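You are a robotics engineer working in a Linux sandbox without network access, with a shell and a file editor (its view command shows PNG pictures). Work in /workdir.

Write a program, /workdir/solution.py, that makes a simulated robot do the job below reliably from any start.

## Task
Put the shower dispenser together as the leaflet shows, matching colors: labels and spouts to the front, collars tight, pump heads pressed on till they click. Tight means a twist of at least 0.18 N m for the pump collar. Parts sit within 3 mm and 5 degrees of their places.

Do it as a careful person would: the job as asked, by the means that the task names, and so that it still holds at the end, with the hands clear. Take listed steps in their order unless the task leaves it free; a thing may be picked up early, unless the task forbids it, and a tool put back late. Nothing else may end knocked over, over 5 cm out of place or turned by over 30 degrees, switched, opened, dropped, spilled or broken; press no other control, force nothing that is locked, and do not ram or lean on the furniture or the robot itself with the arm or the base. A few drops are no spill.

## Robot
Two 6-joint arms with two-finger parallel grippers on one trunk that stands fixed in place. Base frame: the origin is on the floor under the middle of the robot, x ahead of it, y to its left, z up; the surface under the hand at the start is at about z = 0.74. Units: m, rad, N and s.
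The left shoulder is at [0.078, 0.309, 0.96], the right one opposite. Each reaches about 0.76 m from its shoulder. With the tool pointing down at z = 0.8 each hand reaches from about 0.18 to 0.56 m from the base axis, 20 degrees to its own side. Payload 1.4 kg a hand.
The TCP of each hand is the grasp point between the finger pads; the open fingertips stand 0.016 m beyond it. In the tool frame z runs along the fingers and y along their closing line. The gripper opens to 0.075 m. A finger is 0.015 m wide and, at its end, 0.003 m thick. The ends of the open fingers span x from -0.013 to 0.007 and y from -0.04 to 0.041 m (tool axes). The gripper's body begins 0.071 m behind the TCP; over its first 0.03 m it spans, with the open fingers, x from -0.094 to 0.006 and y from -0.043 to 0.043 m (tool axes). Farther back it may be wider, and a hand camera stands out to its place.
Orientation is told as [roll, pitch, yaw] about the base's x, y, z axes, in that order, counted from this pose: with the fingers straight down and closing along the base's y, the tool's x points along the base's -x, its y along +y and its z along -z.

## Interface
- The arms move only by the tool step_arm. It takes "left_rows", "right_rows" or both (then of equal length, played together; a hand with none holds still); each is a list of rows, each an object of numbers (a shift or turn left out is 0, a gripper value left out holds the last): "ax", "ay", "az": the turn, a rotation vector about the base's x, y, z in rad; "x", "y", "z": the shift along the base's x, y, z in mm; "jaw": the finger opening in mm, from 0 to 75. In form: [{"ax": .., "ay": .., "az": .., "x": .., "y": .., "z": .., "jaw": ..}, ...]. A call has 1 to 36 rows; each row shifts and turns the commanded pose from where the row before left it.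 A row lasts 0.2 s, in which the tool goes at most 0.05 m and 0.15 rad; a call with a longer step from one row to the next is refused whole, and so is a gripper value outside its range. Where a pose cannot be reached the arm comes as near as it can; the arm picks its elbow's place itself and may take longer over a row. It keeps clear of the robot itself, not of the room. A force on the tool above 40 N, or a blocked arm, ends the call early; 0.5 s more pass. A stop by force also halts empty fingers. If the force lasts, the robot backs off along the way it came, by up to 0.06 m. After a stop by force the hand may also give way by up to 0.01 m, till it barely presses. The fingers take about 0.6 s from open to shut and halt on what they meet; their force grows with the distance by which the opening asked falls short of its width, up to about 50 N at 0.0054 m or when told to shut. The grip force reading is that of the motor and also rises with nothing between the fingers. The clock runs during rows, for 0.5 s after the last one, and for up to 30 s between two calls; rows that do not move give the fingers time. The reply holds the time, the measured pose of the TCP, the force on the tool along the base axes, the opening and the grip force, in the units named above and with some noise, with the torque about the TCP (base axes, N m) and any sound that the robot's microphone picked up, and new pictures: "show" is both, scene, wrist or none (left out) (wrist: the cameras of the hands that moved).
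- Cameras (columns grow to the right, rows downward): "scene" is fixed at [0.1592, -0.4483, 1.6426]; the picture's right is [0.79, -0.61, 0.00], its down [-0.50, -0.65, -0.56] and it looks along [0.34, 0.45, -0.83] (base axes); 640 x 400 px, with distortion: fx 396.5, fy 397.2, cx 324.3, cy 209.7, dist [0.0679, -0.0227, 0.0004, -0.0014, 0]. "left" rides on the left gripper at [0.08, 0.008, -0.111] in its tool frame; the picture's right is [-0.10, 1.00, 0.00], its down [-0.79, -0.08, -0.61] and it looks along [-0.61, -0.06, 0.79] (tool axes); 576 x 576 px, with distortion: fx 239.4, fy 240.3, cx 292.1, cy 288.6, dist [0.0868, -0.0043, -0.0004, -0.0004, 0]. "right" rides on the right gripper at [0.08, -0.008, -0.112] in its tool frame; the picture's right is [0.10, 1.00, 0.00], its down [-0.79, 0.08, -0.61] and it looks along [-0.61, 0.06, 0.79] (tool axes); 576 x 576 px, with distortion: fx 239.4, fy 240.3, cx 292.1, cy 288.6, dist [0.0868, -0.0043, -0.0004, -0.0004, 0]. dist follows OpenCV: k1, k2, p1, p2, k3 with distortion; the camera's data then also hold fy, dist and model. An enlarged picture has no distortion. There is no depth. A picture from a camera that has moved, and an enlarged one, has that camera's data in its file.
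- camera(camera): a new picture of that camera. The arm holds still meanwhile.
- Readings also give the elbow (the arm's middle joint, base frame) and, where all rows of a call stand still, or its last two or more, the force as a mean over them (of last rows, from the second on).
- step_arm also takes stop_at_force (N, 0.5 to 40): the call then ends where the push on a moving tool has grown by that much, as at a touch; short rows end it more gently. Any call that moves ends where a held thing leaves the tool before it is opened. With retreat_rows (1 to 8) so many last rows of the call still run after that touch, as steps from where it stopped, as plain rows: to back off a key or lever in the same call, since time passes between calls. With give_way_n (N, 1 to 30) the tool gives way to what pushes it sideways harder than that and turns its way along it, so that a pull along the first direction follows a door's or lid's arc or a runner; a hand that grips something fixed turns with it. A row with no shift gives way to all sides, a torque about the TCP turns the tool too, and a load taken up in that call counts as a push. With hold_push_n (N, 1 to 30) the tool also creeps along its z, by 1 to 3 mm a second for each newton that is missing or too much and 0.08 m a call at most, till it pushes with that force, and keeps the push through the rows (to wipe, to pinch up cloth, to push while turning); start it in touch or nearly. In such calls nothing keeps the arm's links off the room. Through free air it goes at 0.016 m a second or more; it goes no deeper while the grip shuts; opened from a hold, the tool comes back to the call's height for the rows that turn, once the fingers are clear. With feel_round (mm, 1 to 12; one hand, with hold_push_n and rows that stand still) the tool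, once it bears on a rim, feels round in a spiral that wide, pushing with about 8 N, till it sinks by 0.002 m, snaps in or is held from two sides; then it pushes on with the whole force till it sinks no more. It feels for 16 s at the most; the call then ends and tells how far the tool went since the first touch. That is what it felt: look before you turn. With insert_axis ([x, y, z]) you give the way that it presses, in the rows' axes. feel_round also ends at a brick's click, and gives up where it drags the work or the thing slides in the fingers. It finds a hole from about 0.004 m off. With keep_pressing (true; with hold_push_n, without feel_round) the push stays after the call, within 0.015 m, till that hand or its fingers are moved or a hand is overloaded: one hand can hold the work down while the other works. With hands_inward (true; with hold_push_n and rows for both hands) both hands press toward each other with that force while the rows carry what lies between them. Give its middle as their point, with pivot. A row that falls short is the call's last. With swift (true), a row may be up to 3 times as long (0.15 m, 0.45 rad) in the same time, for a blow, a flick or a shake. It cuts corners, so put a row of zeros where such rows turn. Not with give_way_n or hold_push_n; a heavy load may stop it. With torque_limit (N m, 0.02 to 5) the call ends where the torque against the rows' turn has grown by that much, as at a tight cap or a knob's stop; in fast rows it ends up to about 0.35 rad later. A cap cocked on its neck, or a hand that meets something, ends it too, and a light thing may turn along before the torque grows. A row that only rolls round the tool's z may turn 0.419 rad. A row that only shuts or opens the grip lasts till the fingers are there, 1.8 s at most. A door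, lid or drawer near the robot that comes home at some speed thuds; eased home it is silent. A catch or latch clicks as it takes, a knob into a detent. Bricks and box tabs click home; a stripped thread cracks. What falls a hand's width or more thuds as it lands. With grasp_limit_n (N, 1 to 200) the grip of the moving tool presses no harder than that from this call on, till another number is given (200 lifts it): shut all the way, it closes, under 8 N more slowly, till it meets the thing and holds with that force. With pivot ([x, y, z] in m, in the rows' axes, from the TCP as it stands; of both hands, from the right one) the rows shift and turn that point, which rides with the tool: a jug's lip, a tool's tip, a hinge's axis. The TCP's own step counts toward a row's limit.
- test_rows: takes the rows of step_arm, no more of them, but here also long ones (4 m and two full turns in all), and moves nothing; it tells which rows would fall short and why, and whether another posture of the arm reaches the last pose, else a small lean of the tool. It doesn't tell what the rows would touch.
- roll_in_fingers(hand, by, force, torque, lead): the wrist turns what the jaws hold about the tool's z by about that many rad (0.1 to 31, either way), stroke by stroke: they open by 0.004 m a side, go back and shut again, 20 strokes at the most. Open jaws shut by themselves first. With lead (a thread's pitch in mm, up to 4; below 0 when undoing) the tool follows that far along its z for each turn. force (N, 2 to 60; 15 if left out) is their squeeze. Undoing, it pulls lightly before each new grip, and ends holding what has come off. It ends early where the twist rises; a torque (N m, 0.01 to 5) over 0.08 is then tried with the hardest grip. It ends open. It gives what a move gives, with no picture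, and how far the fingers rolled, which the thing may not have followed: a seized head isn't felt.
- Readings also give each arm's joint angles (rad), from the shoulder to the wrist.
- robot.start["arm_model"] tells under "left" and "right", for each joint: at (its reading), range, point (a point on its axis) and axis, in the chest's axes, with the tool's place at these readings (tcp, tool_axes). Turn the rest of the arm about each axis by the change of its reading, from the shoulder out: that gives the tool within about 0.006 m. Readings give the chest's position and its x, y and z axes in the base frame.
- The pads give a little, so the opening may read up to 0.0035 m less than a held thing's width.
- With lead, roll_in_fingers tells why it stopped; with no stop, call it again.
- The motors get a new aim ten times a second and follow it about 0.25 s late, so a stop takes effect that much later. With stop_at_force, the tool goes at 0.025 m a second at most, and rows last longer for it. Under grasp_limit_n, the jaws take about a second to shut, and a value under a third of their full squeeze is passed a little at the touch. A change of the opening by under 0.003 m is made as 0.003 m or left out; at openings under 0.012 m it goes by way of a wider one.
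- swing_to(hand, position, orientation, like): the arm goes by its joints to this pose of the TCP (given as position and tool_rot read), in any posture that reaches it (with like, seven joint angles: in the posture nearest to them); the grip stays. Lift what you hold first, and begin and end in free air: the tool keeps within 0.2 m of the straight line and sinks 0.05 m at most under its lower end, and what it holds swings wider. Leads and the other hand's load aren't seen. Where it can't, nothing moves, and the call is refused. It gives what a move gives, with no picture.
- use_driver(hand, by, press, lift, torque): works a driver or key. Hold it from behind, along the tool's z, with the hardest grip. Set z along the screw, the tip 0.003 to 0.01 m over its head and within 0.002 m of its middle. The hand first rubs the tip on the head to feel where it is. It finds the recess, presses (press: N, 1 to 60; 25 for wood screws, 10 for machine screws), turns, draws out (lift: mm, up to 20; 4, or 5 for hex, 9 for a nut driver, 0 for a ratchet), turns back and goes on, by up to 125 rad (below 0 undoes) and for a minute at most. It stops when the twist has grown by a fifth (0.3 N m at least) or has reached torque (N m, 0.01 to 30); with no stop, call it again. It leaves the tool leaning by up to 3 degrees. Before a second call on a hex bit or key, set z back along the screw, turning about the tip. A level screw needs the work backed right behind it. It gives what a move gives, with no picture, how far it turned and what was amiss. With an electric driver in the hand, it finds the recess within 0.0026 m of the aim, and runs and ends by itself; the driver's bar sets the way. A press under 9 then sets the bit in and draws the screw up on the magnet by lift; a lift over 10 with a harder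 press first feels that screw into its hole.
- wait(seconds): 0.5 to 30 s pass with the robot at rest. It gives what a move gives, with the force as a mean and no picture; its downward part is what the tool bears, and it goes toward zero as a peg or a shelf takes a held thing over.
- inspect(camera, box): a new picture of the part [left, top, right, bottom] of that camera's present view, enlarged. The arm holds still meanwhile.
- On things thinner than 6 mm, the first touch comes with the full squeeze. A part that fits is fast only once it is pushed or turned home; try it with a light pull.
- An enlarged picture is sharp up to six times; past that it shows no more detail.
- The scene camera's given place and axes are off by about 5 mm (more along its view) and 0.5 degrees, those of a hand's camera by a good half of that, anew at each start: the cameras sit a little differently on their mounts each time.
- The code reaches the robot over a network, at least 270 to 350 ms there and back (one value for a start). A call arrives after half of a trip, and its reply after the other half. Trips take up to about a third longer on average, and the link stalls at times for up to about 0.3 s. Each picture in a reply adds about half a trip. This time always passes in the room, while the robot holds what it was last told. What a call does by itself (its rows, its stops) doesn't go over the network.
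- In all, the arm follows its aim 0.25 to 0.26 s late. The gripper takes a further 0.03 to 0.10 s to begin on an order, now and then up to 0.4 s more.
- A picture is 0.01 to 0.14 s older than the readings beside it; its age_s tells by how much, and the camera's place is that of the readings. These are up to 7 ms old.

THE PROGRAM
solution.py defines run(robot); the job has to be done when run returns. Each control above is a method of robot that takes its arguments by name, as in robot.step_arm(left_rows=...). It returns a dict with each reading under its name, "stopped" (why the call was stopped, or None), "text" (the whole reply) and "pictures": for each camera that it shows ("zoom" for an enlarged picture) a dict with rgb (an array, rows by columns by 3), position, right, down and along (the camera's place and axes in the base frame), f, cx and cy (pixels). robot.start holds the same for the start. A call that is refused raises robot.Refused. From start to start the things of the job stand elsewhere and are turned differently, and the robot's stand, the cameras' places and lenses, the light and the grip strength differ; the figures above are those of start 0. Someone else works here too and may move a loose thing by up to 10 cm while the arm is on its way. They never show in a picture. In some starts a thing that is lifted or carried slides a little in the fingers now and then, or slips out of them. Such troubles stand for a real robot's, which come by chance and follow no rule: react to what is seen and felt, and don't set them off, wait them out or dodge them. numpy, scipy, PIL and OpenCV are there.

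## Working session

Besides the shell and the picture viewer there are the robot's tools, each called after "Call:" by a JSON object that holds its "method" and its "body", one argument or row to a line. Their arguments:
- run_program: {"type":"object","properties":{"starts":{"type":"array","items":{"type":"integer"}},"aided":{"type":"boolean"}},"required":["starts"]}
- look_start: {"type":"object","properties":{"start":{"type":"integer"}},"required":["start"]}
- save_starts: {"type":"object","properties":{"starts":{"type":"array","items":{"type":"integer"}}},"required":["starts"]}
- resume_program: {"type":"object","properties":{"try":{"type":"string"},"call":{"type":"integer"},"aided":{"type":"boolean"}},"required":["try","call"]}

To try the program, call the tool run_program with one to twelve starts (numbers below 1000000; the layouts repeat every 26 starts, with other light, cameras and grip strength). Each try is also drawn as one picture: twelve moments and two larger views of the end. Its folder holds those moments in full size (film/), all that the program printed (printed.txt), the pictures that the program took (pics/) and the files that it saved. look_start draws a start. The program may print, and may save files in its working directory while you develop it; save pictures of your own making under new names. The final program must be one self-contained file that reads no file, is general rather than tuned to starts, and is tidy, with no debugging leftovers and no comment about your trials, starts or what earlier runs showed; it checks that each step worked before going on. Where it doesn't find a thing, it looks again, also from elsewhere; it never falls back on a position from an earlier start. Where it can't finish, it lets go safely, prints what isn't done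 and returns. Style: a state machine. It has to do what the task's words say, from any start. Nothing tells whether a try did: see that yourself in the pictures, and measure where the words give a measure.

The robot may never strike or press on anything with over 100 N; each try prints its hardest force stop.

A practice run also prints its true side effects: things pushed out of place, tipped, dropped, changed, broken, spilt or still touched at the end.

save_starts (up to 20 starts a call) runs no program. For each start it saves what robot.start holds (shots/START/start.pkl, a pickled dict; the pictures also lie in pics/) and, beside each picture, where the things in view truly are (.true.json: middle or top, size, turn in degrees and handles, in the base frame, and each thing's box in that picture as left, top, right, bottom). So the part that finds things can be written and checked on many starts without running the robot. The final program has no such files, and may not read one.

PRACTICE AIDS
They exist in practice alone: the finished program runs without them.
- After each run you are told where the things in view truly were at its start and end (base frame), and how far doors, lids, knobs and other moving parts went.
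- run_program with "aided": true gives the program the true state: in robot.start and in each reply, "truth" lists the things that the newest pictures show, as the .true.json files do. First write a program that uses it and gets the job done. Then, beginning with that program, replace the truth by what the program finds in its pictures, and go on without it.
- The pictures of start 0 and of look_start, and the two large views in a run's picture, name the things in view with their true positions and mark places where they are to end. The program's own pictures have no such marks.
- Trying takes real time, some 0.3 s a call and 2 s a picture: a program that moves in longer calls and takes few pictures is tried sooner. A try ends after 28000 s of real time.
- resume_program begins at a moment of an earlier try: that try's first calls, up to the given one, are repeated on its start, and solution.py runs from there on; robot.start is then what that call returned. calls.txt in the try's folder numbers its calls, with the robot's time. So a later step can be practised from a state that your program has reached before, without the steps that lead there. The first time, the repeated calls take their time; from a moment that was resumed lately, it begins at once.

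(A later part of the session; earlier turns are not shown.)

```bash
cd /workdir; cat src/g_world.py src/h_planner.py
```

```text
# ----------------------------------------------------------------------------------------------------- the world

BOARD_IN_RACK, BOARD_IN_HOLDER = shift(-0.11, 0.26), shift(-0.045)
BOARD_HALF, TABLE_AREA = np.array([0.16, 0.39]), np.array([[-0.21, -0.52], [0.36, 0.56]])
LEAFLET = shift(0.18, 0.01) @ turn(Y, 24 * DEG), Shape([block(0, 80, -215, 215, 0, 290)])
TRAY = shift(0.25, 0.39), Shape([block(0, 330, -100, 100, -8, 12)])
PLATFORM = np.eye(4), Shape([block(-300, 150, -420, 420, 500, 950)])


class World:
    """What is known of the arms and the things, and how pictures add to it."""

    def __init__(self, start):
        self.belief = belief = Belief()
        self.arms = [Arm(belief, name, start) for name in SIDES]
        self.holder, self.rack = Thing(belief, 'holder', HOLDER, 'wood'), Thing(belief, 'rack', RACK, 'wood')
        self.trough, self.yoke = Thing(belief, 'trough', TROUGH, 'white'), Thing(belief, 'yoke', YOKE, 'wood')
        self.bottles = [Thing(belief, colour + ' bottle', BOTTLE, colour) for colour in COLOURS]
        self.heads = [Thing(belief, colour + ' head', HEAD, colour) for colour in COLOURS]
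        self.pumps = [Thing(belief, f'pump {k}', PUMP, 'white') for k in (1, 2, 3)]
        self.collars = [Thing(belief, f'collar {k}', COLLAR, 'black') for k in (1, 2, 3)]
        self.things = [self.holder, self.rack, *self.bottles, self.yoke, self.trough, *self.pumps, *self.collars,
                       *self.heads]

    @property
    def board(self):
        return self.rack.pose @ BOARD_IN_RACK if self.rack.known else self.holder.pose @ BOARD_IN_HOLDER

    def other(self, arm):
        return self.arms[arm is self.arms[0]]

    def known(self, *but):
        return [thing for thing in self.things if thing.known and thing not in but]

    def carried(self, thing):
        return any(arm.held is thing for arm in self.arms)

    def ground(self, points, border=0.0):
        """The height of the mat or the table under points."""
        if not (self.rack.known or self.holder.known):
            return np.full(points.shape[:-1], MAT)
        on_board = (np.abs(apply(inverse(self.board), points)[..., :2]) < BOARD_HALF + border).all(-1)
        return np.where(on_board, MAT, TABLE)

    def on_table(self, points):
        if not (self.rack.known or self.holder.known):
            return np.ones(points.shape[:-1], bool)
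        xy = apply(inverse(self.board), points)[..., :2]
        return ((xy > TABLE_AREA[0]) & (xy < TABLE_AREA[1])).all(-1)

    def bodies(self, but=None):
        """The poses and shapes of all that may hide a thing."""
        return ([(thing.pose, thing.shape) for thing in self.known(but)]
                + [(arm.pose, hand_shape(round(arm.width / MM))) for arm in self.arms])

    def blockers(self, camera, but=None):
        view = inverse(camera.pose)
        return np.vstack([apply(view @ T, shape.triangles) for T, shape in self.bodies(but)])

    def match(self, picture, thing):
        """Matches a thing's outline where it is thought to be."""
        T, J = self.belief.relative(picture.camera, thing)
        return register(picture, thing.shape, thing.tint, T, J @ self.belief.cov @ J.T,
                        self.blockers(picture.camera, thing))

    def match_guess(self, picture, thing, T, rest):
        """Matches a thing's outline from a guessed pose, of which only the place in the picture is sure."""
        seen, J = inverse(picture.camera.pose) @ T, adjoint(inverse(T)) @ picture.camera.jacobian()
        A = adjoint(pose(T[:3, :3].T, thing.shape.centre))
        cov = J @ self.belief.cov @ J.T + (A * rest.sigma ** 2) @ A.T + 1e-12 * np.eye(6)
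        across = skew(unit(apply(seen, thing.shape.centre[None])[0])) @ seen[:3, :3]
        H = np.c_[across, -across @ skew(thing.shape.centre)] / (0.002 + 0.04 * thing.shape.radius)
        return register(picture, thing.shape, thing.tint, seen, np.linalg.inv(np.linalg.inv(cov) + H.T @ H),
                        self.blockers(picture.camera, thing))

    def accept(self, picture, thing, match):
        self.belief.learn(picture.camera, thing, match.T, match.info, match.pull)
        if thing.kind is BOTTLE and thing.parent is not self.holder:
            self.read_label(picture, thing)

    def watch(self, picture, thing):
        """Corrects the estimate by a thing in a picture. Tells whether it is there, or None if that can't be seen."""
        match = self.match(picture, thing)
        if match.points < 20:
            return None
        if match.support > thing.kind.support:
            self.accept(picture, thing, match)
        return bool(match.support > thing.kind.support)

    def check_mount(self, picture, arm):
        """Finds from the fingers' outline where the camera sits on its hand."""
        T, J = self.belief.relative(arm.camera, arm)
        shape = hand_shape(round(arm.width / MM))
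        match = register(picture, shape, 'black', T, J @ self.belief.cov @ J.T, np.zeros((0, 3, 3)))
        if match.support > 0.36:
            self.belief.learn(arm.camera, arm, match.T, 0.3 * match.info, 0.3 * match.pull)

    def guesses(self, chart, kind, middle, radius):
        """Poses on the table at which a chart may show a kind of thing, the likeliest first."""
        found = []
        for rest in kind.rests:
            centre = apply(rest.pose, kind.shape.centre[None])[0]
            for spot in chart.spots(middle, radius, MAT + centre[Z], kind.size):
                poses = (shift(*spot[:2], self.ground(spot[None], 0.01)[0]) @ turn(Z, rest.yaws)
                         @ shift(*-centre[:2]) @ rest.pose)
                fits = chart.overlay(kind.shape, poses, 0.008 + 0.7 * kind.shape.radius)
                found += [(score, T, rest) for score, T in sorted(fits, key=lambda fit: -fit[0])[:2]]
        found.sort(key=lambda guess: -guess[0])
        return [guess for guess in found[:6] if guess[0] > max(0.3, 0.6 * found[0][0])]

    def search(self, picture, thing, middle, radius):
        """Looks for a thing on the table round a point. Tells whether it was found."""
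        def allowed(places):
            return self.on_table(places) if thing.tint in HUES else self.ground(places, -0.006) == MAT

        chart, best = Chart(picture, thing.tint, self.bodies(thing), allowed), None
        for _, T, rest in self.guesses(chart, thing.kind, middle, radius):
            match = self.match_guess(picture, thing, T, rest)
            there = picture.camera.pose @ match.T
            centre = apply(there, thing.shape.centre[None])
            score = chart.overlay(thing.shape, there[None], 0.0)[0][0]
            free = all(o.shape.distance(apply(inverse(o.pose), centre))[0] > 0.004 for o in self.known(thing))
            whole = picture.inside(picture.project(apply(match.T, thing.shape.points))).mean() > 0.75
            if (free and whole and match.points >= 40 and match.support > thing.kind.support + 0.04 and score > 0.38
                    and (best is None or score + match.support > best[0])):
                best = score + match.support, T, rest, match
        if best is None:
            return False
        _, T, rest, match = best
        thing.restart(Room, T, rest.sigma, thing.shape.centre)
        thing.known, thing.label = True, np.zeros(4)
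        self.accept(picture, thing, match)
        return True

    def read_dots(self, picture):
        """How much of each colour shows on the floor of each socket."""
        spots = np.array([[(SOCKET_X + r * np.cos(a), y + r * np.sin(a), FLOOR) for r in (3, 7, 11) for a in range(6)]
                          for y in SOCKETS]) * MM
        uv = picture.project(apply(inverse(picture.camera.pose) @ self.holder.pose, spots))
        return np.array([(sample(picture.likeness(colour), uv) * picture.inside(uv)).mean(1) for colour in COLOURS])

    def read_label(self, picture, bottle):
        """Gathers which face of a bottle has the label, and turns the bottle's frame to have it at -x."""
        T = inverse(picture.camera.pose) @ bottle.pose
        label = [(-26, y, z) for y in (-14, 0, 14) for z in (50, 60, 70, 80, 89)]
        bare = [(-26, y, z) for y in (-14, 0, 14) for z in (12, 22, 33, 99)]
        blockers = self.blockers(picture.camera, bottle)
        for k in range(4):
            face = T @ turn(Z, k * np.pi / 2)
            P = apply(face, np.array(label + bare) * MM)
            uv = picture.project(P)
            seen = picture.inside(uv) & (unit(P) @ face[:3, X] > 0.2) & ~hidden(P, blockers)
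            like = sample(picture.likeness(bottle.tint), uv[:, None])[:, 0]
            on, off = like[:len(label)][seen[:len(label)]], like[len(label):][seen[len(label):]]
            if len(on) >= 5 and len(off) >= 3 and off.mean() > 0.6:
                bottle.label[k] += np.clip(5 * (off.mean() - on.mean() - 0.4), -1, 1)
        k = int(np.argmax(bottle.label))
        bottle.rename(turn(Z, k * np.pi / 2))
        bottle.label = np.roll(bottle.label, -k)


# ------------------------------------------------------------------------------------------------------ planning

FINGER_ROOM, RELEASE_ROOM = 9 * MM, 5 * MM
TIPS_OVER = 28 * MM
VIEW_TILT = 13 * DEG


def resample(corners, parts):
    """Cuts a path at evenly spaced places, where each of its legs counts as so many parts."""
    total = np.r_[0, np.cumsum(parts)]
    places = np.linspace(0, total[-1], int(np.ceil(total[-1])) + 1)
    return np.stack([np.interp(places, total, column) for column in np.transpose(corners)], 1)


def opening(width, room):
    return min(OPEN, width + 2 * room)


@dataclass
class Move:
    """An arm's way to take a thing to a pose: the grip is the tool's pose in the thing's frame."""
    arm: Arm
    grip: np.ndarray
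    width: float
    target: np.ndarray
    final: bool
    worth: float


class Planner:
    """Chooses grips, places and ways that the arms can reach and that keep them clear of everything."""

    def __init__(self, world):
        self.world = world

    def gaps(self, points, radii, *but):
        """How far balls are from the table and from the things that stand on it."""
        world = self.world
        bodies = [(thing.pose, thing.shape) for thing in world.known(*but) if not world.carried(thing)] + [PLATFORM]
        if world.rack.known or world.holder.known:
            bodies += [(world.board @ T, shape) for T, shape in (LEAFLET, TRAY)]
        gap = points[..., Z] - world.ground(points, 0.01)
        for T, shape in bodies:
            local = apply(inverse(T), points)
            near = length(local - shape.centre) < shape.radius + radii + 0.05
            gap[near] = np.minimum(gap[near], shape.distance(local[near]))
        return gap - radii

    def body(self, arm, q):
        """Balls that fill an arm and what it holds."""
        points, radii = arm.balls(q, arm.jaw)
        if arm.held is None:
            return points, radii
        load = apply(arm.tools(q) @ arm.held.local, arm.held.shape.points)
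        return np.concatenate([points, load], -2), np.r_[radii, np.full(load.shape[-2], 2 * MM)]

    def apart(self, arm, q, other_q=None):
        """How far an arm is from the other one."""
        other = self.world.other(arm)
        (a, ra), (b, rb) = self.body(arm, q), self.body(other, other.q if other_q is None else other_q)
        a, b = a[..., TIPS - 2:, None, :], b.reshape(-1, len(rb), 3)[:, TIPS - 2:].reshape(-1, 3)
        rb = np.resize(rb[TIPS - 2:], len(b))
        return (length(a - b) - ra[TIPS - 2:, None] - rb).min((-1, -2))

    def room(self, arm, q):
        return np.minimum(self.gaps(*self.body(arm, q)).min(-1), self.apart(arm, q) - 0.02)

    def raised(self, arm, q, height, inward):
        """Joint angles that have the tool higher and nearer to the shoulder, leaning as it may."""
        q = q.copy()
        step = np.array([-inward * np.cos(q[0]), -inward * np.sin(q[0]), height]) / 5
        for _ in range(5):
            frames = chain(arm.base.pose, q)
            twists = joint_twists(frames)[:, 1:4]
            J = np.vstack([twists[:3] + np.cross(twists[3:].T, frames[-1, :3, 3]).T, 0.06 * twists[3:]])
            q[1:4] += np.linalg.solve(J.T @ J + 0.001 * np.eye(3), J.T @ np.r_[step, 0, 0, 0])
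            q[1:4] = np.clip(q, LOWEST + 0.1, HIGHEST - 0.1)[1:4]
        return q

    def route(self, arm, goal):
        """The corners of a free way to some joint angles, or None."""
        best = (-4 * MM, None)
        ends = self.room(arm, np.array([arm.q, goal]))
        for inward, height in [(0, 0)] + [(i, h) for i in (0, 0.07, 0.15) for h in (0.04, 0.08, 0.13, 0.19, 0.26)]:
            top = min(arm.pose[Z, 3], arm.tools(goal)[Z, 3]) + height
            corners = np.array([arm.q] + [self.raised(arm, q, max(top - arm.tools(q)[Z, 3], 0.3 * height), inward)
                                          for q in (arm.q, goal) if height] + [goal])
            q = resample(corners, np.abs(np.diff(corners, axis=0)) @ [35, 35, 30, 15, 12, 7] + 0.01)
            gone = np.r_[0, np.cumsum(length(np.diff(arm.tools(q)[:, :3, 3], axis=0)))]
            need = np.minimum(0.035, np.minimum(ends[0] + 0.3 * gone, ends[1] + 0.3 * (gone[-1] - gone)) - 2 * MM)
            room = self.room(arm, q)
            if (room >= need).all():
                return corners
            best = max(best, (np.min(room - np.minimum(need, 0.012)), corners), key=lambda way: way[0])
        return best[1]

    def viewpoint(self, arm, points, heading, elevation, distance, busy=None):
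        """Joint angles from which an arm's camera sees some points, as nearly as can be from the given direction and
        distance. With busy, the arm keeps clear of the other one at these joint angles, the last of them not hiding
        the points."""
        target = points.mean(0)
        a, e, d = (v.ravel() for v in np.meshgrid(np.arange(-120, 121, 10) * DEG, np.arange(16, 75, 8) * DEG,
                                                  (0.26, 0.32, 0.38, 0.44, 0.5)))
        places = target - leaning(a, np.pi / 2 - e)[:, :3, Z] * d[:, None]
        q = arm.joints(shift(*places.T) @ leaning(a, np.pi / 2 - e - VIEW_TILT) @ shift(*-arm.eye[:3, 3]))
        cost = (a - heading) ** 2 + 4 * (e - elevation) ** 2 + 60 * (d - distance) ** 2 + 0.2 * q[:, 4] ** 2
        q, cost = np.vstack([q, arm.q]), np.r_[cost + 0.3, self.view_cost(arm, target, heading, elevation, distance)]
        order = [k for k in np.argsort(cost) if arm.margin(q[k]) > 6 * DEG][:150]
        q, cost = q[order], cost[order]
        balls, radii = self.body(arm, q)
        free = (self.gaps(balls, radii).min(-1) > 0.04) & (np.abs(balls[..., Y]).max(-1) < 0.56)
        bodies = [(thing.pose, thing.shape) for thing in self.world.known()
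                  if thing.shape.distance(apply(inverse(thing.pose), points)).min() > 0.004]
        if busy is not None:
            other = self.world.other(arm)
            free &= self.apart(arm, q, busy) > 0.06
            bodies.append((other.tools(busy[-1]), hand_shape(30)))
        q, cost = q[free][:25], cost[free][:25]
        triangles = np.vstack([apply(T, shape.triangles) for T, shape in bodies] + [np.zeros((0, 3, 3))])
        for k, view in enumerate(inverse(arm.tools(q) @ arm.eye)):
            cost[k] += 4 * hidden(apply(view, points), apply(view, triangles)).mean()
        return q[np.argmin(cost)] if len(q) else None

    @staticmethod
    def view_cost(arm, target, heading, elevation, distance):
        """How far the view that an arm has now is from a wanted one."""
        sight, P = target - arm.camera.pose[:3, 3], apply(inverse(arm.camera.pose), target[None])[0]
        if not (abs(P[X]) < 0.4 * P[Z] and -0.65 * P[Z] < P[Y] < -0.35 * P[Z]):
            return np.inf
        return ((np.arctan2(sight[Y], sight[X]) - heading) ** 2 + 4 * (np.arcsin(-unit(sight)[Z]) - elevation) ** 2
                + 60 * (length(sight) - distance) ** 2)

    def rate(self, arm, thing, tools, widths, room, rise):
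        """How good tool poses on a thing are, with the way up from them; minus infinity where they are of no use."""
        shape, tools = tools.shape[:-2], tools.reshape(-1, 4, 4)
        widths, worth = np.broadcast_to(widths, shape).ravel(), np.full(len(tools), -np.inf)
        fit = np.nonzero((tools[:, Z, Z] < 0.1) & (np.abs(tools[:, Z, Y]) < 0.4))[0]
        q = arm.joints(shift(z=np.array([0.0, 0.3, 0.65, 1.0]) * rise) @ tools[fit, None])
        margin = arm.margin(q).min(1)
        fit, q, margin = (a[margin > 2.5 * DEG] for a in (fit, q, margin))
        for width in np.unique(widths[fit]):
            k = widths[fit] == width
            gap = self.gaps(*arm.balls(q[k], opening(width, room)), thing).min(1)
            tips, rest = gap[:, :TIPS].min(1), gap[:, TIPS:].min(1)
            value = (ramp(margin[k], 0, 14 * DEG) ** 0.5 + ramp(rest, 0, 0.015) ** 0.5 + 0.5 * ramp(tips, -0.004, 0.004)
                     + 0.5 * -tools[fit[k], Z, Z] - 0.25 * q[k, 0, 4] ** 2 - 2 * tools[fit[k], Z, Y] ** 2)
            worth[fit[k]] = np.where((rest > 2.5 * MM) & (tips > -4 * MM), value, -np.inf)
        return worth.reshape(shape)

    def takes(self, arm, thing, poses, chosen=slice(None)):
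        """How good each grip is to pick a thing up at each of some poses."""
        kind = thing.kind
        return kind.merits[chosen] + self.rate(arm, thing, poses[:, None] @ kind.grips[chosen], kind.widths[chosen],
                                               FINGER_ROOM, kind.lift)

    def gives(self, arm, thing, poses, grips, widths, rise):
        """For each grip, how good it is to put a thing down at each of some poses."""
        return self.rate(arm, thing, poses[:, None] @ grips, widths, RELEASE_ROOM, max(rise, 0.03))

    def free_places(self, thing, rest):
        """Poses of a thing at rest on free parts of the mat, a few places with many yaws each."""
        world = self.world
        x, y = (a.ravel() for a in np.meshgrid(np.arange(-0.12, 0.11, 0.02), np.arange(-0.34, 0.35, 0.02)))
        spots = apply(world.board, np.c_[x, y, np.full(x.size, 0.012)])
        room = np.minimum(self.gaps(spots + [0, 0, 0.1], 0.0, thing), 0.09)
        for other in world.known(thing):
            room = np.minimum(room, other.shape.distance(apply(inverse(other.pose), spots)))
        centre = apply(rest.pose, thing.shape.centre[None])[0]
        turned = turn(Z, np.arange(0, 360, 20) * DEG) @ shift(*-centre[:2]) @ rest.pose
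        poses = []
        for _ in range(7):
            spot = spots[np.argmax(room)]
            room = np.where(length(spots - spot) < 0.075, -1, room)
            there = shift(*spot[:2], MAT) @ turned
            points = apply(there, thing.shape.points)
            on_mat = (world.ground(points, 0.005) == MAT).all(1)
            points[..., Z] = np.maximum(points[..., Z], MAT + 0.014)
            poses += list(there[on_mat & (self.gaps(points, 0.0, thing).min(1) > 0.0135)])
        return np.array(poses).reshape(-1, 4, 4)

    def options(self, thing):
        """For each arm that can take a thing as it is: the grips, their widths and their worth."""
        for arm in self.world.arms:
            if arm.held is thing:
                return [(arm, inverse(thing.local)[None], np.array([arm.width]), np.zeros(1))]
        found = []
        for arm in self.world.arms:
            worth = self.takes(arm, thing, thing.pose[None])[0]
            best = np.argsort(-worth)[:min(160, np.isfinite(worth).sum())]
            found += [(arm, thing.kind.grips[best], thing.kind.widths[best], worth[best])] if len(best) else []
        return found

    def best_move(self, thing, options, poses, bonus, rise, final):
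        moves = []
        for arm, grips, widths, worth in options:
            total = self.gives(arm, thing, poses, grips, widths, rise) + worth + bonus[:, None]
            if np.isfinite(total).any():
                i, j = np.unravel_index(np.argmax(total), total.shape)
                moves.append(Move(arm, grips[j], widths[j], poses[i], final, total[i, j]))
        return max(moves, key=lambda move: move.worth, default=None)

    def onward(self, thing, poses, goals, rise):
        """For poses on the way, the worth of the best move from each of them to a goal."""
        kind, best = thing.kind, np.full(len(poses), -np.inf)
        for arm in self.world.arms:
            worth = self.gives(arm, thing, goals, kind.grips, kind.widths, rise).max(0) + kind.merits
            chosen = np.argsort(-worth)[:min(60, np.isfinite(worth).sum())]
            if len(chosen) and len(poses):
                best = np.maximum(best, (self.takes(arm, thing, poses, chosen) + worth[chosen]).max(1))
        return best

    def move(self, thing, goal, stops=()):
        """The next move of a thing towards its goal: straight there, or to where it can be taken anew. Stops are
        the poses where a thing that cannot stand may be left."""
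        kind, options = thing.kind, self.options(thing)
        goals = goal @ turn(Z, np.array(kind.yaws) * DEG)
        direct = self.best_move(thing, options, goals, np.zeros(len(goals)), kind.entry, True)
        if direct or not options:
            return direct
        if len(stops):
            poses = np.vstack([stop @ turn(Z, np.array(kind.yaws) * DEG) for stop in stops])
            return self.best_move(thing, options, poses, self.onward(thing, poses, goals, kind.entry), kind.entry, False)
        upright = self.free_places(thing, kind.rests[0])
        handy = np.max([np.sort(self.takes(arm, thing, upright, kind.usual), 1)[:, -6] for arm in self.world.arms], 0)
        onward = np.maximum(self.onward(thing, upright, goals, kind.entry), handy - 6 + upright[:, X, X])
        move = self.best_move(thing, options, upright, onward, 0.0, False)
        if move or len(kind.rests) < 2:
            return move
        flat = self.free_places(thing, kind.rests[1])
        return self.best_move(thing, options, flat, self.onward(thing, flat, upright[::3], 0.0), 0.0, False)
```

```bash
cd /workdir; cat src/i_driver.py src/j_job.py
```

```text
# ------------------------------------------------------------------------------------------- moving and looking

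ROW_KEYS = ('x', 'y', 'z', 'ax', 'ay', 'az')
MOST_ROWS, ROW_SHIFT, ROW_TURN = 36, 0.049, 0.147


class Trouble(Exception):
    """Something did not go as planned; the job takes stock and tries again."""


class Driver:
    """Sends the arms along paths of joint angles, and takes the pictures."""

    def __init__(self, robot, world, planner):
        self.robot, self.world, self.planner = robot, world, planner
        self.reply = robot.start

    def note(self, reply, arm):
        self.reply = reply
        for each in self.world.arms:
            each.take_reading(each.read_pose(reply), moved=each is arm)
            each.width = reply[each.name + '_gripper_width']

    def send(self, arm, commands, jaw=None, **options):
        """Plays joint commands as rows. Tells why the arm was stopped, if it was."""
        corners = np.vstack([arm.command, np.clip(commands, LOWEST, HIGHEST)])
        tools = chain(arm.mount, corners)[:, -1]
        parts = np.ceil(np.maximum(*(size / most for size, most in zip(steps_of(tools), (ROW_SHIFT, ROW_TURN)))) * 1.05)
        path = resample(corners, np.maximum(parts, 1))
        while len(path) > 1:
            part, path = path[:MOST_ROWS + 1], path[MOST_ROWS:]
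            tools = chain(arm.mount, part)[:, -1]
            steps = np.c_[np.diff(tools[:, :3, 3], axis=0) / MM, rotvec(tools[1:] @ inverse(tools[:-1]))]
            rows = [dict(zip(ROW_KEYS, step)) for step in steps.tolist()]
            if jaw is not None:
                rows[0]['jaw'], arm.jaw = float(jaw / MM), jaw
            reply = self.robot.step_arm(**{arm.name + '_rows': rows}, **options)
            arm.command = part[-1]
            if reply['stopped']:
                dense = resample(part, np.full(len(part) - 1, 20))
                arm.command = dense[np.argmin(length(dense - joints_for(arm.mount, arm.read_pose(reply))))]
                arm.adrift = True
            self.note(reply, arm)
            if reply['stopped']:
                return reply['stopped']
        return None

    def follow(self, arm, path, jaw=None):
        """Takes the links along a path that starts where they are."""
        stopped = self.send(arm, arm.commands(path), jaw)
        if stopped:
            raise Trouble(f'the {arm.name} arm was stopped: {stopped}')

    def travel(self, arm, goal, jaw=None):
        """Goes to some joint angles by a free way, slower where there is little room."""
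        self.regain(arm)
        corners = self.planner.route(arm, goal)
        if corners is None:
            raise Trouble(f'no free way for the {arm.name} arm')
        q = resample(corners, np.abs(np.diff(corners, axis=0)).max(1) / 0.04 + 0.01)
        pace = 0.35 + 0.55 * ramp(self.planner.room(arm, q), 0.01, 0.05)
        pace[[0, -1]] = 0.15
        shifts, turns = steps_of(arm.tools(q))
        path = resample(q, np.maximum(shifts / ROW_SHIFT, turns / ROW_TURN) * 2 / (pace[1:] + pace[:-1]) + 1e-3)
        self.follow(arm, path, jaw)
        arm.learn_friction(path)

    def regain(self, arm):
        """After a stop the command is known only roughly; a swing in free air sets it anew."""
        if arm.adrift and self.planner.room(arm, arm.q[None])[0] > 0.015:
            arm.command = np.clip(arm.link, LOWEST, HIGHEST)
            T = chain(arm.mount, arm.command)[-1]
            angles = Rotation.from_matrix((T @ inverse(DOWN))[:3, :3]).as_euler('xyz')
            self.note(self.robot.swing_to(hand=arm.name, position=T[:3, 3].tolist(), orientation=angles.tolist()), arm)
            arm.adrift = False

    def line(self, arm, tools, pace=0.012):
        """The path along straight lines through some tool poses, with so many metres to a row."""
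        path, T = [arm.q], arm.pose
        for goal in tools:
            step = twist_of(inverse(T) @ goal)
            rows = int(max(length(step[:3]), 0.2 * length(step[3:])) / pace) + 1
            path += [arm.joints(T @ motion(step * k / rows)) for k in range(1, rows + 1)]
            T = goal
        if arm.margin(np.array(path[1:])).min() < -1.5 * DEG:
            raise Trouble(f'out of the reach of the {arm.name} arm')

    def glide(self, arm, *tools, pace=0.012, jaw=None):
        self.follow(arm, self.line(arm, tools, pace), jaw)

    def settle(self, arm, tool, point, tolerance, tries=4):
        """Brings the tool to a pose in small steps, till a point of the tool's frame is there. Gives what is left."""
        for k in range(tries + 1):
            miss = (arm.pose - tool) @ np.r_[point, 1]
            left = max(length(miss[:2]), 0.5 * abs(miss[Z]), 0.025 * length(rotvec(inverse(tool) @ arm.pose)))
            if left < tolerance * (1 + 0.1 * k) or k == tries:
                return left
            self.glide(arm, tool)

    def set_jaw(self, arm, jaw, **options):
        self.send(arm, arm.command[None], jaw, **options)

    def picture(self, arm, points=None, border=0.0):
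        """A picture from a hand's camera, enlarged to some points with a border round them."""
        if points is None:
            raw = self.robot.camera(camera=arm.name)['pictures'][arm.name]
        else:
            P = apply(inverse(arm.camera.pose), points)
            uv = np.clip(arm.lens.project(P), 0, arm.lens.size)
            pixels = 4 + border * arm.lens.f[0] / max(np.median(P[:, Z]), 0.05)
            half = np.clip(np.ptp(uv, axis=0).max() / 2 + pixels, 48, arm.lens.size.min() / 2)
            middle = np.clip((uv.min(0) + uv.max(0)) / 2, half, arm.lens.size - half)
            box = np.r_[middle - half, middle + half].round().astype(int).tolist()
            raw = self.robot.inspect(camera=arm.name, box=box)['pictures']['zoom']
        picture = Picture(raw, arm.camera)
        arm.take_reading(picture.read @ inverse(arm.eye))
        return picture


def steps_of(tools):
    """How far a tool shifts and turns from pose to pose."""
    return length(np.diff(tools[:, :3, 3], axis=0)), length(rotvec(tools[1:] @ inverse(tools[:-1])))


# ------------------------------------------------------------------------------------------------------- the job

REGIONS = np.array([(-0.04, 0.0), (0.01, -0.26), (-0.05, 0.25), (0.13, 0.3), (0.12, 0.0), (-0.08, 0.42), (0.25, 0.42),
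                    (-0.1, -0.4), (0.2, -0.38), (-0.12, -0.14), (0.25, 0.14)])
REGION_RADIUS = 0.15
PUMP_SEAT, COLLAR_SEAT, HEAD_SEAT = NECK_TOP - FLANGE, 117.0, 155.0
SQUEEZE = 8 * MM


def disc(middle, radius):
    a = np.arange(8) * np.pi / 4
    return middle + np.c_[radius * np.cos(a), radius * np.sin(a), np.zeros(8)]


@dataclass(eq=False)
class Step:
    """A part, and its place in the frame of the part that bears it."""
    thing: Thing
    support: Thing
    place: np.ndarray
    done: bool = False
    failures: int = 0

    @property
    def goal(self):
        return self.support.pose @ self.place


class Job:
    """The state machine. Each state does its work, checks it and returns the next state."""

    def __init__(self, robot):
        self.world = World(robot.start)
        self.planner = Planner(self.world)
        self.driver = Driver(robot, self.world, self.planner)
        self.stages, self.step, self.move = [], None, None

    # Looking

    def rest_pose(self, arm):
        return arm.joints(shift(0.27, 0.37 * arm.side, 1.06) @ leaning(0.0, 12 * DEG))

    def go(self, arm, q, jaw=None):
        """Takes an arm to some joint angles; the other one makes way if it has to."""
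        other = self.world.other(arm)
        if self.planner.apart(arm, np.linspace(arm.q, q, 8)[1:]).min() < 0.045:
            self.driver.travel(other, self.rest_pose(other))
        self.driver.travel(arm, q, jaw)

    def view(self, arm, points, heading, elevation, distance, busy=None):
        q = self.planner.viewpoint(arm, points, heading, elevation, distance, busy)
        if q is not None and np.abs(q - arm.q).max() > 0.02:
            self.go(arm, q, OPEN)
        return q is not None

    def look(self, arm, points, border, *things):
        """Takes a picture of some points. Tells for each thing whether it is where it is thought to be."""
        picture = self.driver.picture(arm, points, border)
        return [self.world.watch(picture, thing) for thing in things]

    def scan(self, arm, middle, heading, wanted, radius=REGION_RADIUS):
        """Looks at a part of the table, for the wanted things among others."""
        world = self.world
        if not self.view(arm, disc(middle + [0, 0, 0.02], 0.5 * radius), heading, 62 * DEG, 0.46):
            return None
        picture = self.driver.picture(arm, disc(middle + [0, 0, 0.02], radius + 0.04))
        for thing in world.known():
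            if length(thing.centre - middle) < radius + 0.12:
                world.watch(picture, thing)
        for thing in wanted:
            if not thing.known:
                world.search(picture, thing, middle, radius + 0.03)
        return picture

    def find(self, thing, near):
        """Searches the table for a thing, from where it was expected outwards, with both hands' cameras."""
        world = self.world
        thing.known = False
        regions = apply(world.board, np.c_[REGIONS, np.zeros(len(REGIONS))])
        regions = [np.r_[near[:2], MAT], *regions[np.argsort(length(regions - near))]]
        for second in (False, True):
            for middle in regions:
                arm = world.arms[int((middle[Y] < 0) != (second and abs(middle[Y]) < 0.22))]
                self.scan(arm, middle, arm.side * (0.7 if second and middle[Y] * arm.side > 0.22 else -0.3), [thing])
                if thing.known:
                    return
        raise Trouble(f'the {thing.name} is nowhere to be seen')

    # States

    def survey(self):
        """Finds the holder and the parts, and reads from the dots which bottle goes where."""
        world, (left, right) = self.world, self.world.arms
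        for arm in world.arms:
            fingers = apply(arm.pose, np.array([(x, y, z) for x, z in ((0, 0.016), (-0.05, -0.03)) for y in (-0.05, 0.05)]))
            world.check_mount(self.driver.picture(arm, fingers, 0.01), arm)
        for x, y in ((0.5, 0.05), (0.55, -0.1), (0.55, 0.2), (0.4, 0.0)):
            if not world.holder.known:
                self.scan(left, np.array([x, y, MAT]), -0.3, [world.holder], 0.2)
        if not world.holder.known:
            raise Trouble('the holder is nowhere to be seen')
        middles = apply(world.board, np.c_[REGIONS, np.zeros(len(REGIONS))])
        dots = world.read_dots(self.scan(left, middles[0], -0.4, [world.trough]))
        for region, heading in ((2, -0.1), (3, 0.0), (3, -0.8), (3, 0.7)):
            if region == 2 or not all(bottle.label[0] - bottle.label[1:].max() > 0.7 for bottle in world.bottles):
                self.scan(left, middles[region], heading, world.bottles + world.heads)
        dots += world.read_dots(self.scan(right, middles[0], 0.4, [world.trough]))
        self.scan(right, middles[1], 0.1, [world.rack, world.yoke] + world.collars)
        if not world.rack.known:
            self.find(world.rack, middles[1])
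        for pump, y in zip(world.pumps, (0.05, 0.0, -0.05)):
            pump.restart(world.rack, world.rack.pose @ shift(0, y, (119 - FLANGE) * MM), spread([1, 1, 0.3], [1, 1, 0.1]),
                         (0, 0, FLANGE * MM))
            pump.known = True
        self.lay_out(max(permutations(range(3)), key=lambda order: dots[range(3), order].sum()))
        return self.choose

    def lay_out(self, sockets):
        """Lists the leaflet's steps, given the socket of each colour."""
        world, holder = self.world, self.world.holder
        from_left = sorted(range(3), key=lambda k: -sockets[k])
        bottles = [world.bottles[k] for k in from_left]
        collars = sorted(world.collars, key=lambda collar: -collar.centre[Y])
        self.stages = [
            [Step(world.trough, holder, shift(-33.35 * MM, 0, FLOOR * MM))],
            [Step(world.bottles[k], holder, shift(SOCKET_X * MM, SOCKETS[sockets[k]] * MM, FLOOR * MM))
             for k in from_left[::-1]],
            [Step(world.yoke, holder, shift(SOCKET_X * MM, 0, (FLOOR + SHOULDER) * MM))],
            [Step(pump, bottle, shift(z=PUMP_SEAT * MM)) for pump, bottle in zip(world.pumps, bottles)],
            [Step(collar, bottle, shift(z=COLLAR_SEAT * MM)) for collar, bottle in zip(collars, bottles)],
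            [Step(world.heads[k], world.bottles[k], shift(z=HEAD_SEAT * MM)) for k in from_left[::-1]]]

    def choose(self):
        """Picks the next part of the leaflet's present step, and the way to move it."""
        steps = next(([step for step in stage if not step.done] for stage in self.stages
                      if not all(step.done for step in stage)), None)
        if steps is None:
            return None
        steps.sort(key=lambda step: (step.failures, step.thing.tilt > 30 * DEG))
        for self.step in steps:
            if not self.step.thing.known:
                self.find(self.step.thing, self.step.thing.centre)
            self.move = self.planner.move(self.step.thing, self.step.goal)
            if self.move:
                return self.approach
        raise Trouble(f'no grip reaches the {self.step.thing.name}')

    def over(self, thing, grip):
        """The tool's pose on a thing, and how far above it the fingertips are well over the thing."""
        tool = thing.pose @ grip
        near = thing.points[length((thing.points - tool[:3, 3])[:, :2]) < 0.06]
        return tool, max(near[:, Z].max() - tool[Z, 3], 0.0) + TIPS_OVER

    def approach(self):
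        """Puts one hand's camera on watch and the other hand over the part, and sees that the part is still there."""
        world, move, thing = self.world, self.move, self.step.thing
        arm = move.arm
        tool, height = self.over(thing, move.grip)
        if move.final:
            self.post(np.array([arm.joints(shift(z=height) @ tool)]))
        self.go(arm, arm.joints(shift(z=height) @ tool), opening(move.width, FINGER_ROOM + 3 * MM))
        before = thing.pose
        thing.loosen(spread([2, 2, 0.1], [0.1, 0.1, 2]), about=thing.shape.centre)
        bearer = [thing.parent] if isinstance(thing.parent, Thing) else []
        if not self.look(arm, thing.points, 0.02, *bearer, thing)[-1]:
            thing.known = False
            if not world.search(self.driver.picture(arm), thing, apply(before, thing.shape.centre[None])[0], 0.13):
                self.find(thing, apply(before, thing.shape.centre[None])[0])
            return self.choose
        change = twist_of(inverse(before @ move.grip) @ thing.pose @ move.grip)
        return self.grasp if length(change[:3]) < 0.012 and length(change[3:]) < 12 * DEG else self.choose

    def post(self, also):
        """Sets the idle hand's camera to watch the part's place from the side."""
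        move, thing = self.move, self.step.thing
        arm, other = move.arm, self.world.other(move.arm)
        tools = shift(z=np.array([0.0, thing.kind.entry])) @ move.target @ move.grip
        heading = np.arctan2(-tools[0, Y, X], -tools[0, X, X]) + arm.side * 90 * DEG
        spot = apply(move.target, np.array([[0, 0, thing.kind.heights[0] * MM]]))[0]
        self.view(other, disc(spot, 0.012), np.clip(heading, -1.3, 1.3), 30 * DEG, 0.36,
                  np.vstack([also, arm.joints(tools)]))

    def grasp(self):
        """Takes the part, lifts it, and sees how it sits in the fingers."""
        driver, move, thing = self.driver, self.move, self.step.thing
        arm = move.arm
        tool, height = self.over(thing, move.grip)
        driver.glide(arm, shift(z=height - 0.012) @ tool, shift(z=0.004) @ tool, jaw=opening(move.width, FINGER_ROOM))
        self.look(arm, thing.points, 0.01, thing)
        driver.settle(arm, thing.pose @ move.grip, (0, 0, PAD), 1.2 * MM)
        driver.set_jaw(arm, max(move.width - SQUEEZE, 0.0))
        if not -4.5 * MM < arm.width - move.width < 4 * MM:
            raise Trouble(f'the fingers closed to {arm.width / MM:.0f} mm on the {thing.name}')
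        thing.hang_on(arm)
        arm.held = thing
        pad = apply(thing.local @ move.grip, np.array([[0, 0, PAD]]))[0]
        thing.local = shift(y=-pad[Y]) @ thing.local
        thing.loosen(spread([1, 1, 1], 2), arm.pose, apply(move.grip, np.array([[0, 0, PAD]]))[0])
        driver.glide(arm, shift(z=thing.kind.lift) @ arm.pose, pace=0.02)
        if not self.look(arm, thing.points, 0.015, thing)[0]:
            raise Trouble(f'the {thing.name} is not in the hand as it should be')
        return self.carry

    def target(self, height):
        """The tool's pose that has the held part at a height over where it is to go."""
        move, step = self.move, self.step
        target = move.target
        if move.final:
            target = step.goal @ turn(Z, np.arctan2(*(inverse(step.goal) @ target)[[Y, X], X]))
        return shift(z=height) @ target @ inverse(step.thing.local)

    def carry(self):
        """Takes the part over its place, or over a place where it can be gripped anew."""
        step = self.step
        self.move = move = self.planner.move(step.thing, step.goal)
        if move is None:
            raise Trouble(f'no place can be reached with the {step.thing.name}')
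        if move.final:
            self.post(move.arm.q[None])
        self.go(move.arm, move.arm.joints(self.target(step.thing.kind.entry + 0.008 if move.final else 0.03)))
        return self.insert if move.final else self.put_down

    def bearers(self):
        world, step = self.world, self.step
        on_it = [thing for thing in world.known(step.thing) if thing.parent is step.support]
        return [step.support] + ([] if step.thing.kind in (TROUGH, BOTTLE) else on_it)

    def watch_joint(self, *arms):
        """Looks at the held part and at what it goes on. Tells for each camera whether both are seen."""
        thing = self.step.thing
        points = np.vstack([thing.points, apply(self.target(0.0) @ thing.local, thing.shape.points)])
        seen = [self.look(arm, points, 0.02, *self.bearers(), thing) for arm in arms]
        return [any(each[:-1]) and each[-1] for each in seen]

    def insert(self):
        """Lines the part up under both cameras and lowers it into its place."""
        driver, step, arm = self.driver, self.step, self.move.arm
        thing, kind = step.thing, step.thing.kind
        self.world.holder.loosen(spread([1.5, 1.5, 0], [0, 0, 0.7]))
        thing.loosen(spread(0.5, 0.7), arm.pose, inverse(thing.local)[:3, 3])
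        for height in kind.heights:
            for _ in range(4):
                if not any(self.watch_joint(arm, self.world.other(arm))):
                    raise Trouble(f'the {thing.name} or its place is not as expected')
                was = arm.pose
                left = driver.settle(arm, self.target(height * MM), thing.local[:3, 3], kind.tolerance * MM)
                if left < 1.5 * kind.tolerance * MM and length((arm.pose - was)[:3, 3]) < 0.012:
                    break
        driver.glide(arm, self.target(-0.002), pace=0.006)
        return self.release

    def put_down(self):
        arm, thing = self.move.arm, self.step.thing
        self.look(arm, thing.points, 0.015, thing)
        self.driver.glide(arm, self.target(0.008), self.target(-0.003), pace=0.008)
        return self.release

    def release(self):
        driver, move, step = self.driver, self.move, self.step
        arm, thing = move.arm, step.thing
        thing.hang_on(step.support if move.final else Room)
        arm.held = None
        driver.set_jaw(arm, opening(move.width, RELEASE_ROOM))
        thing.loosen(spread([1.5, 1.5, 3], [1.5, 1.5, 2]), about=thing.shape.centre)
        driver.glide(arm, shift(z=self.over(thing, move.grip)[1]) @ arm.pose, pace=0.015)
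        return self.verify

    def verify(self):
        step, arm = self.step, self.move.arm
        if self.move.final:
            for each in (arm, self.world.other(arm)):
                self.look(each, step.thing.points, 0.02, *self.bearers(), step.thing)
            step.done = True
        else:
            self.look(arm, step.thing.points, 0.02, step.thing)
        return self.choose
```

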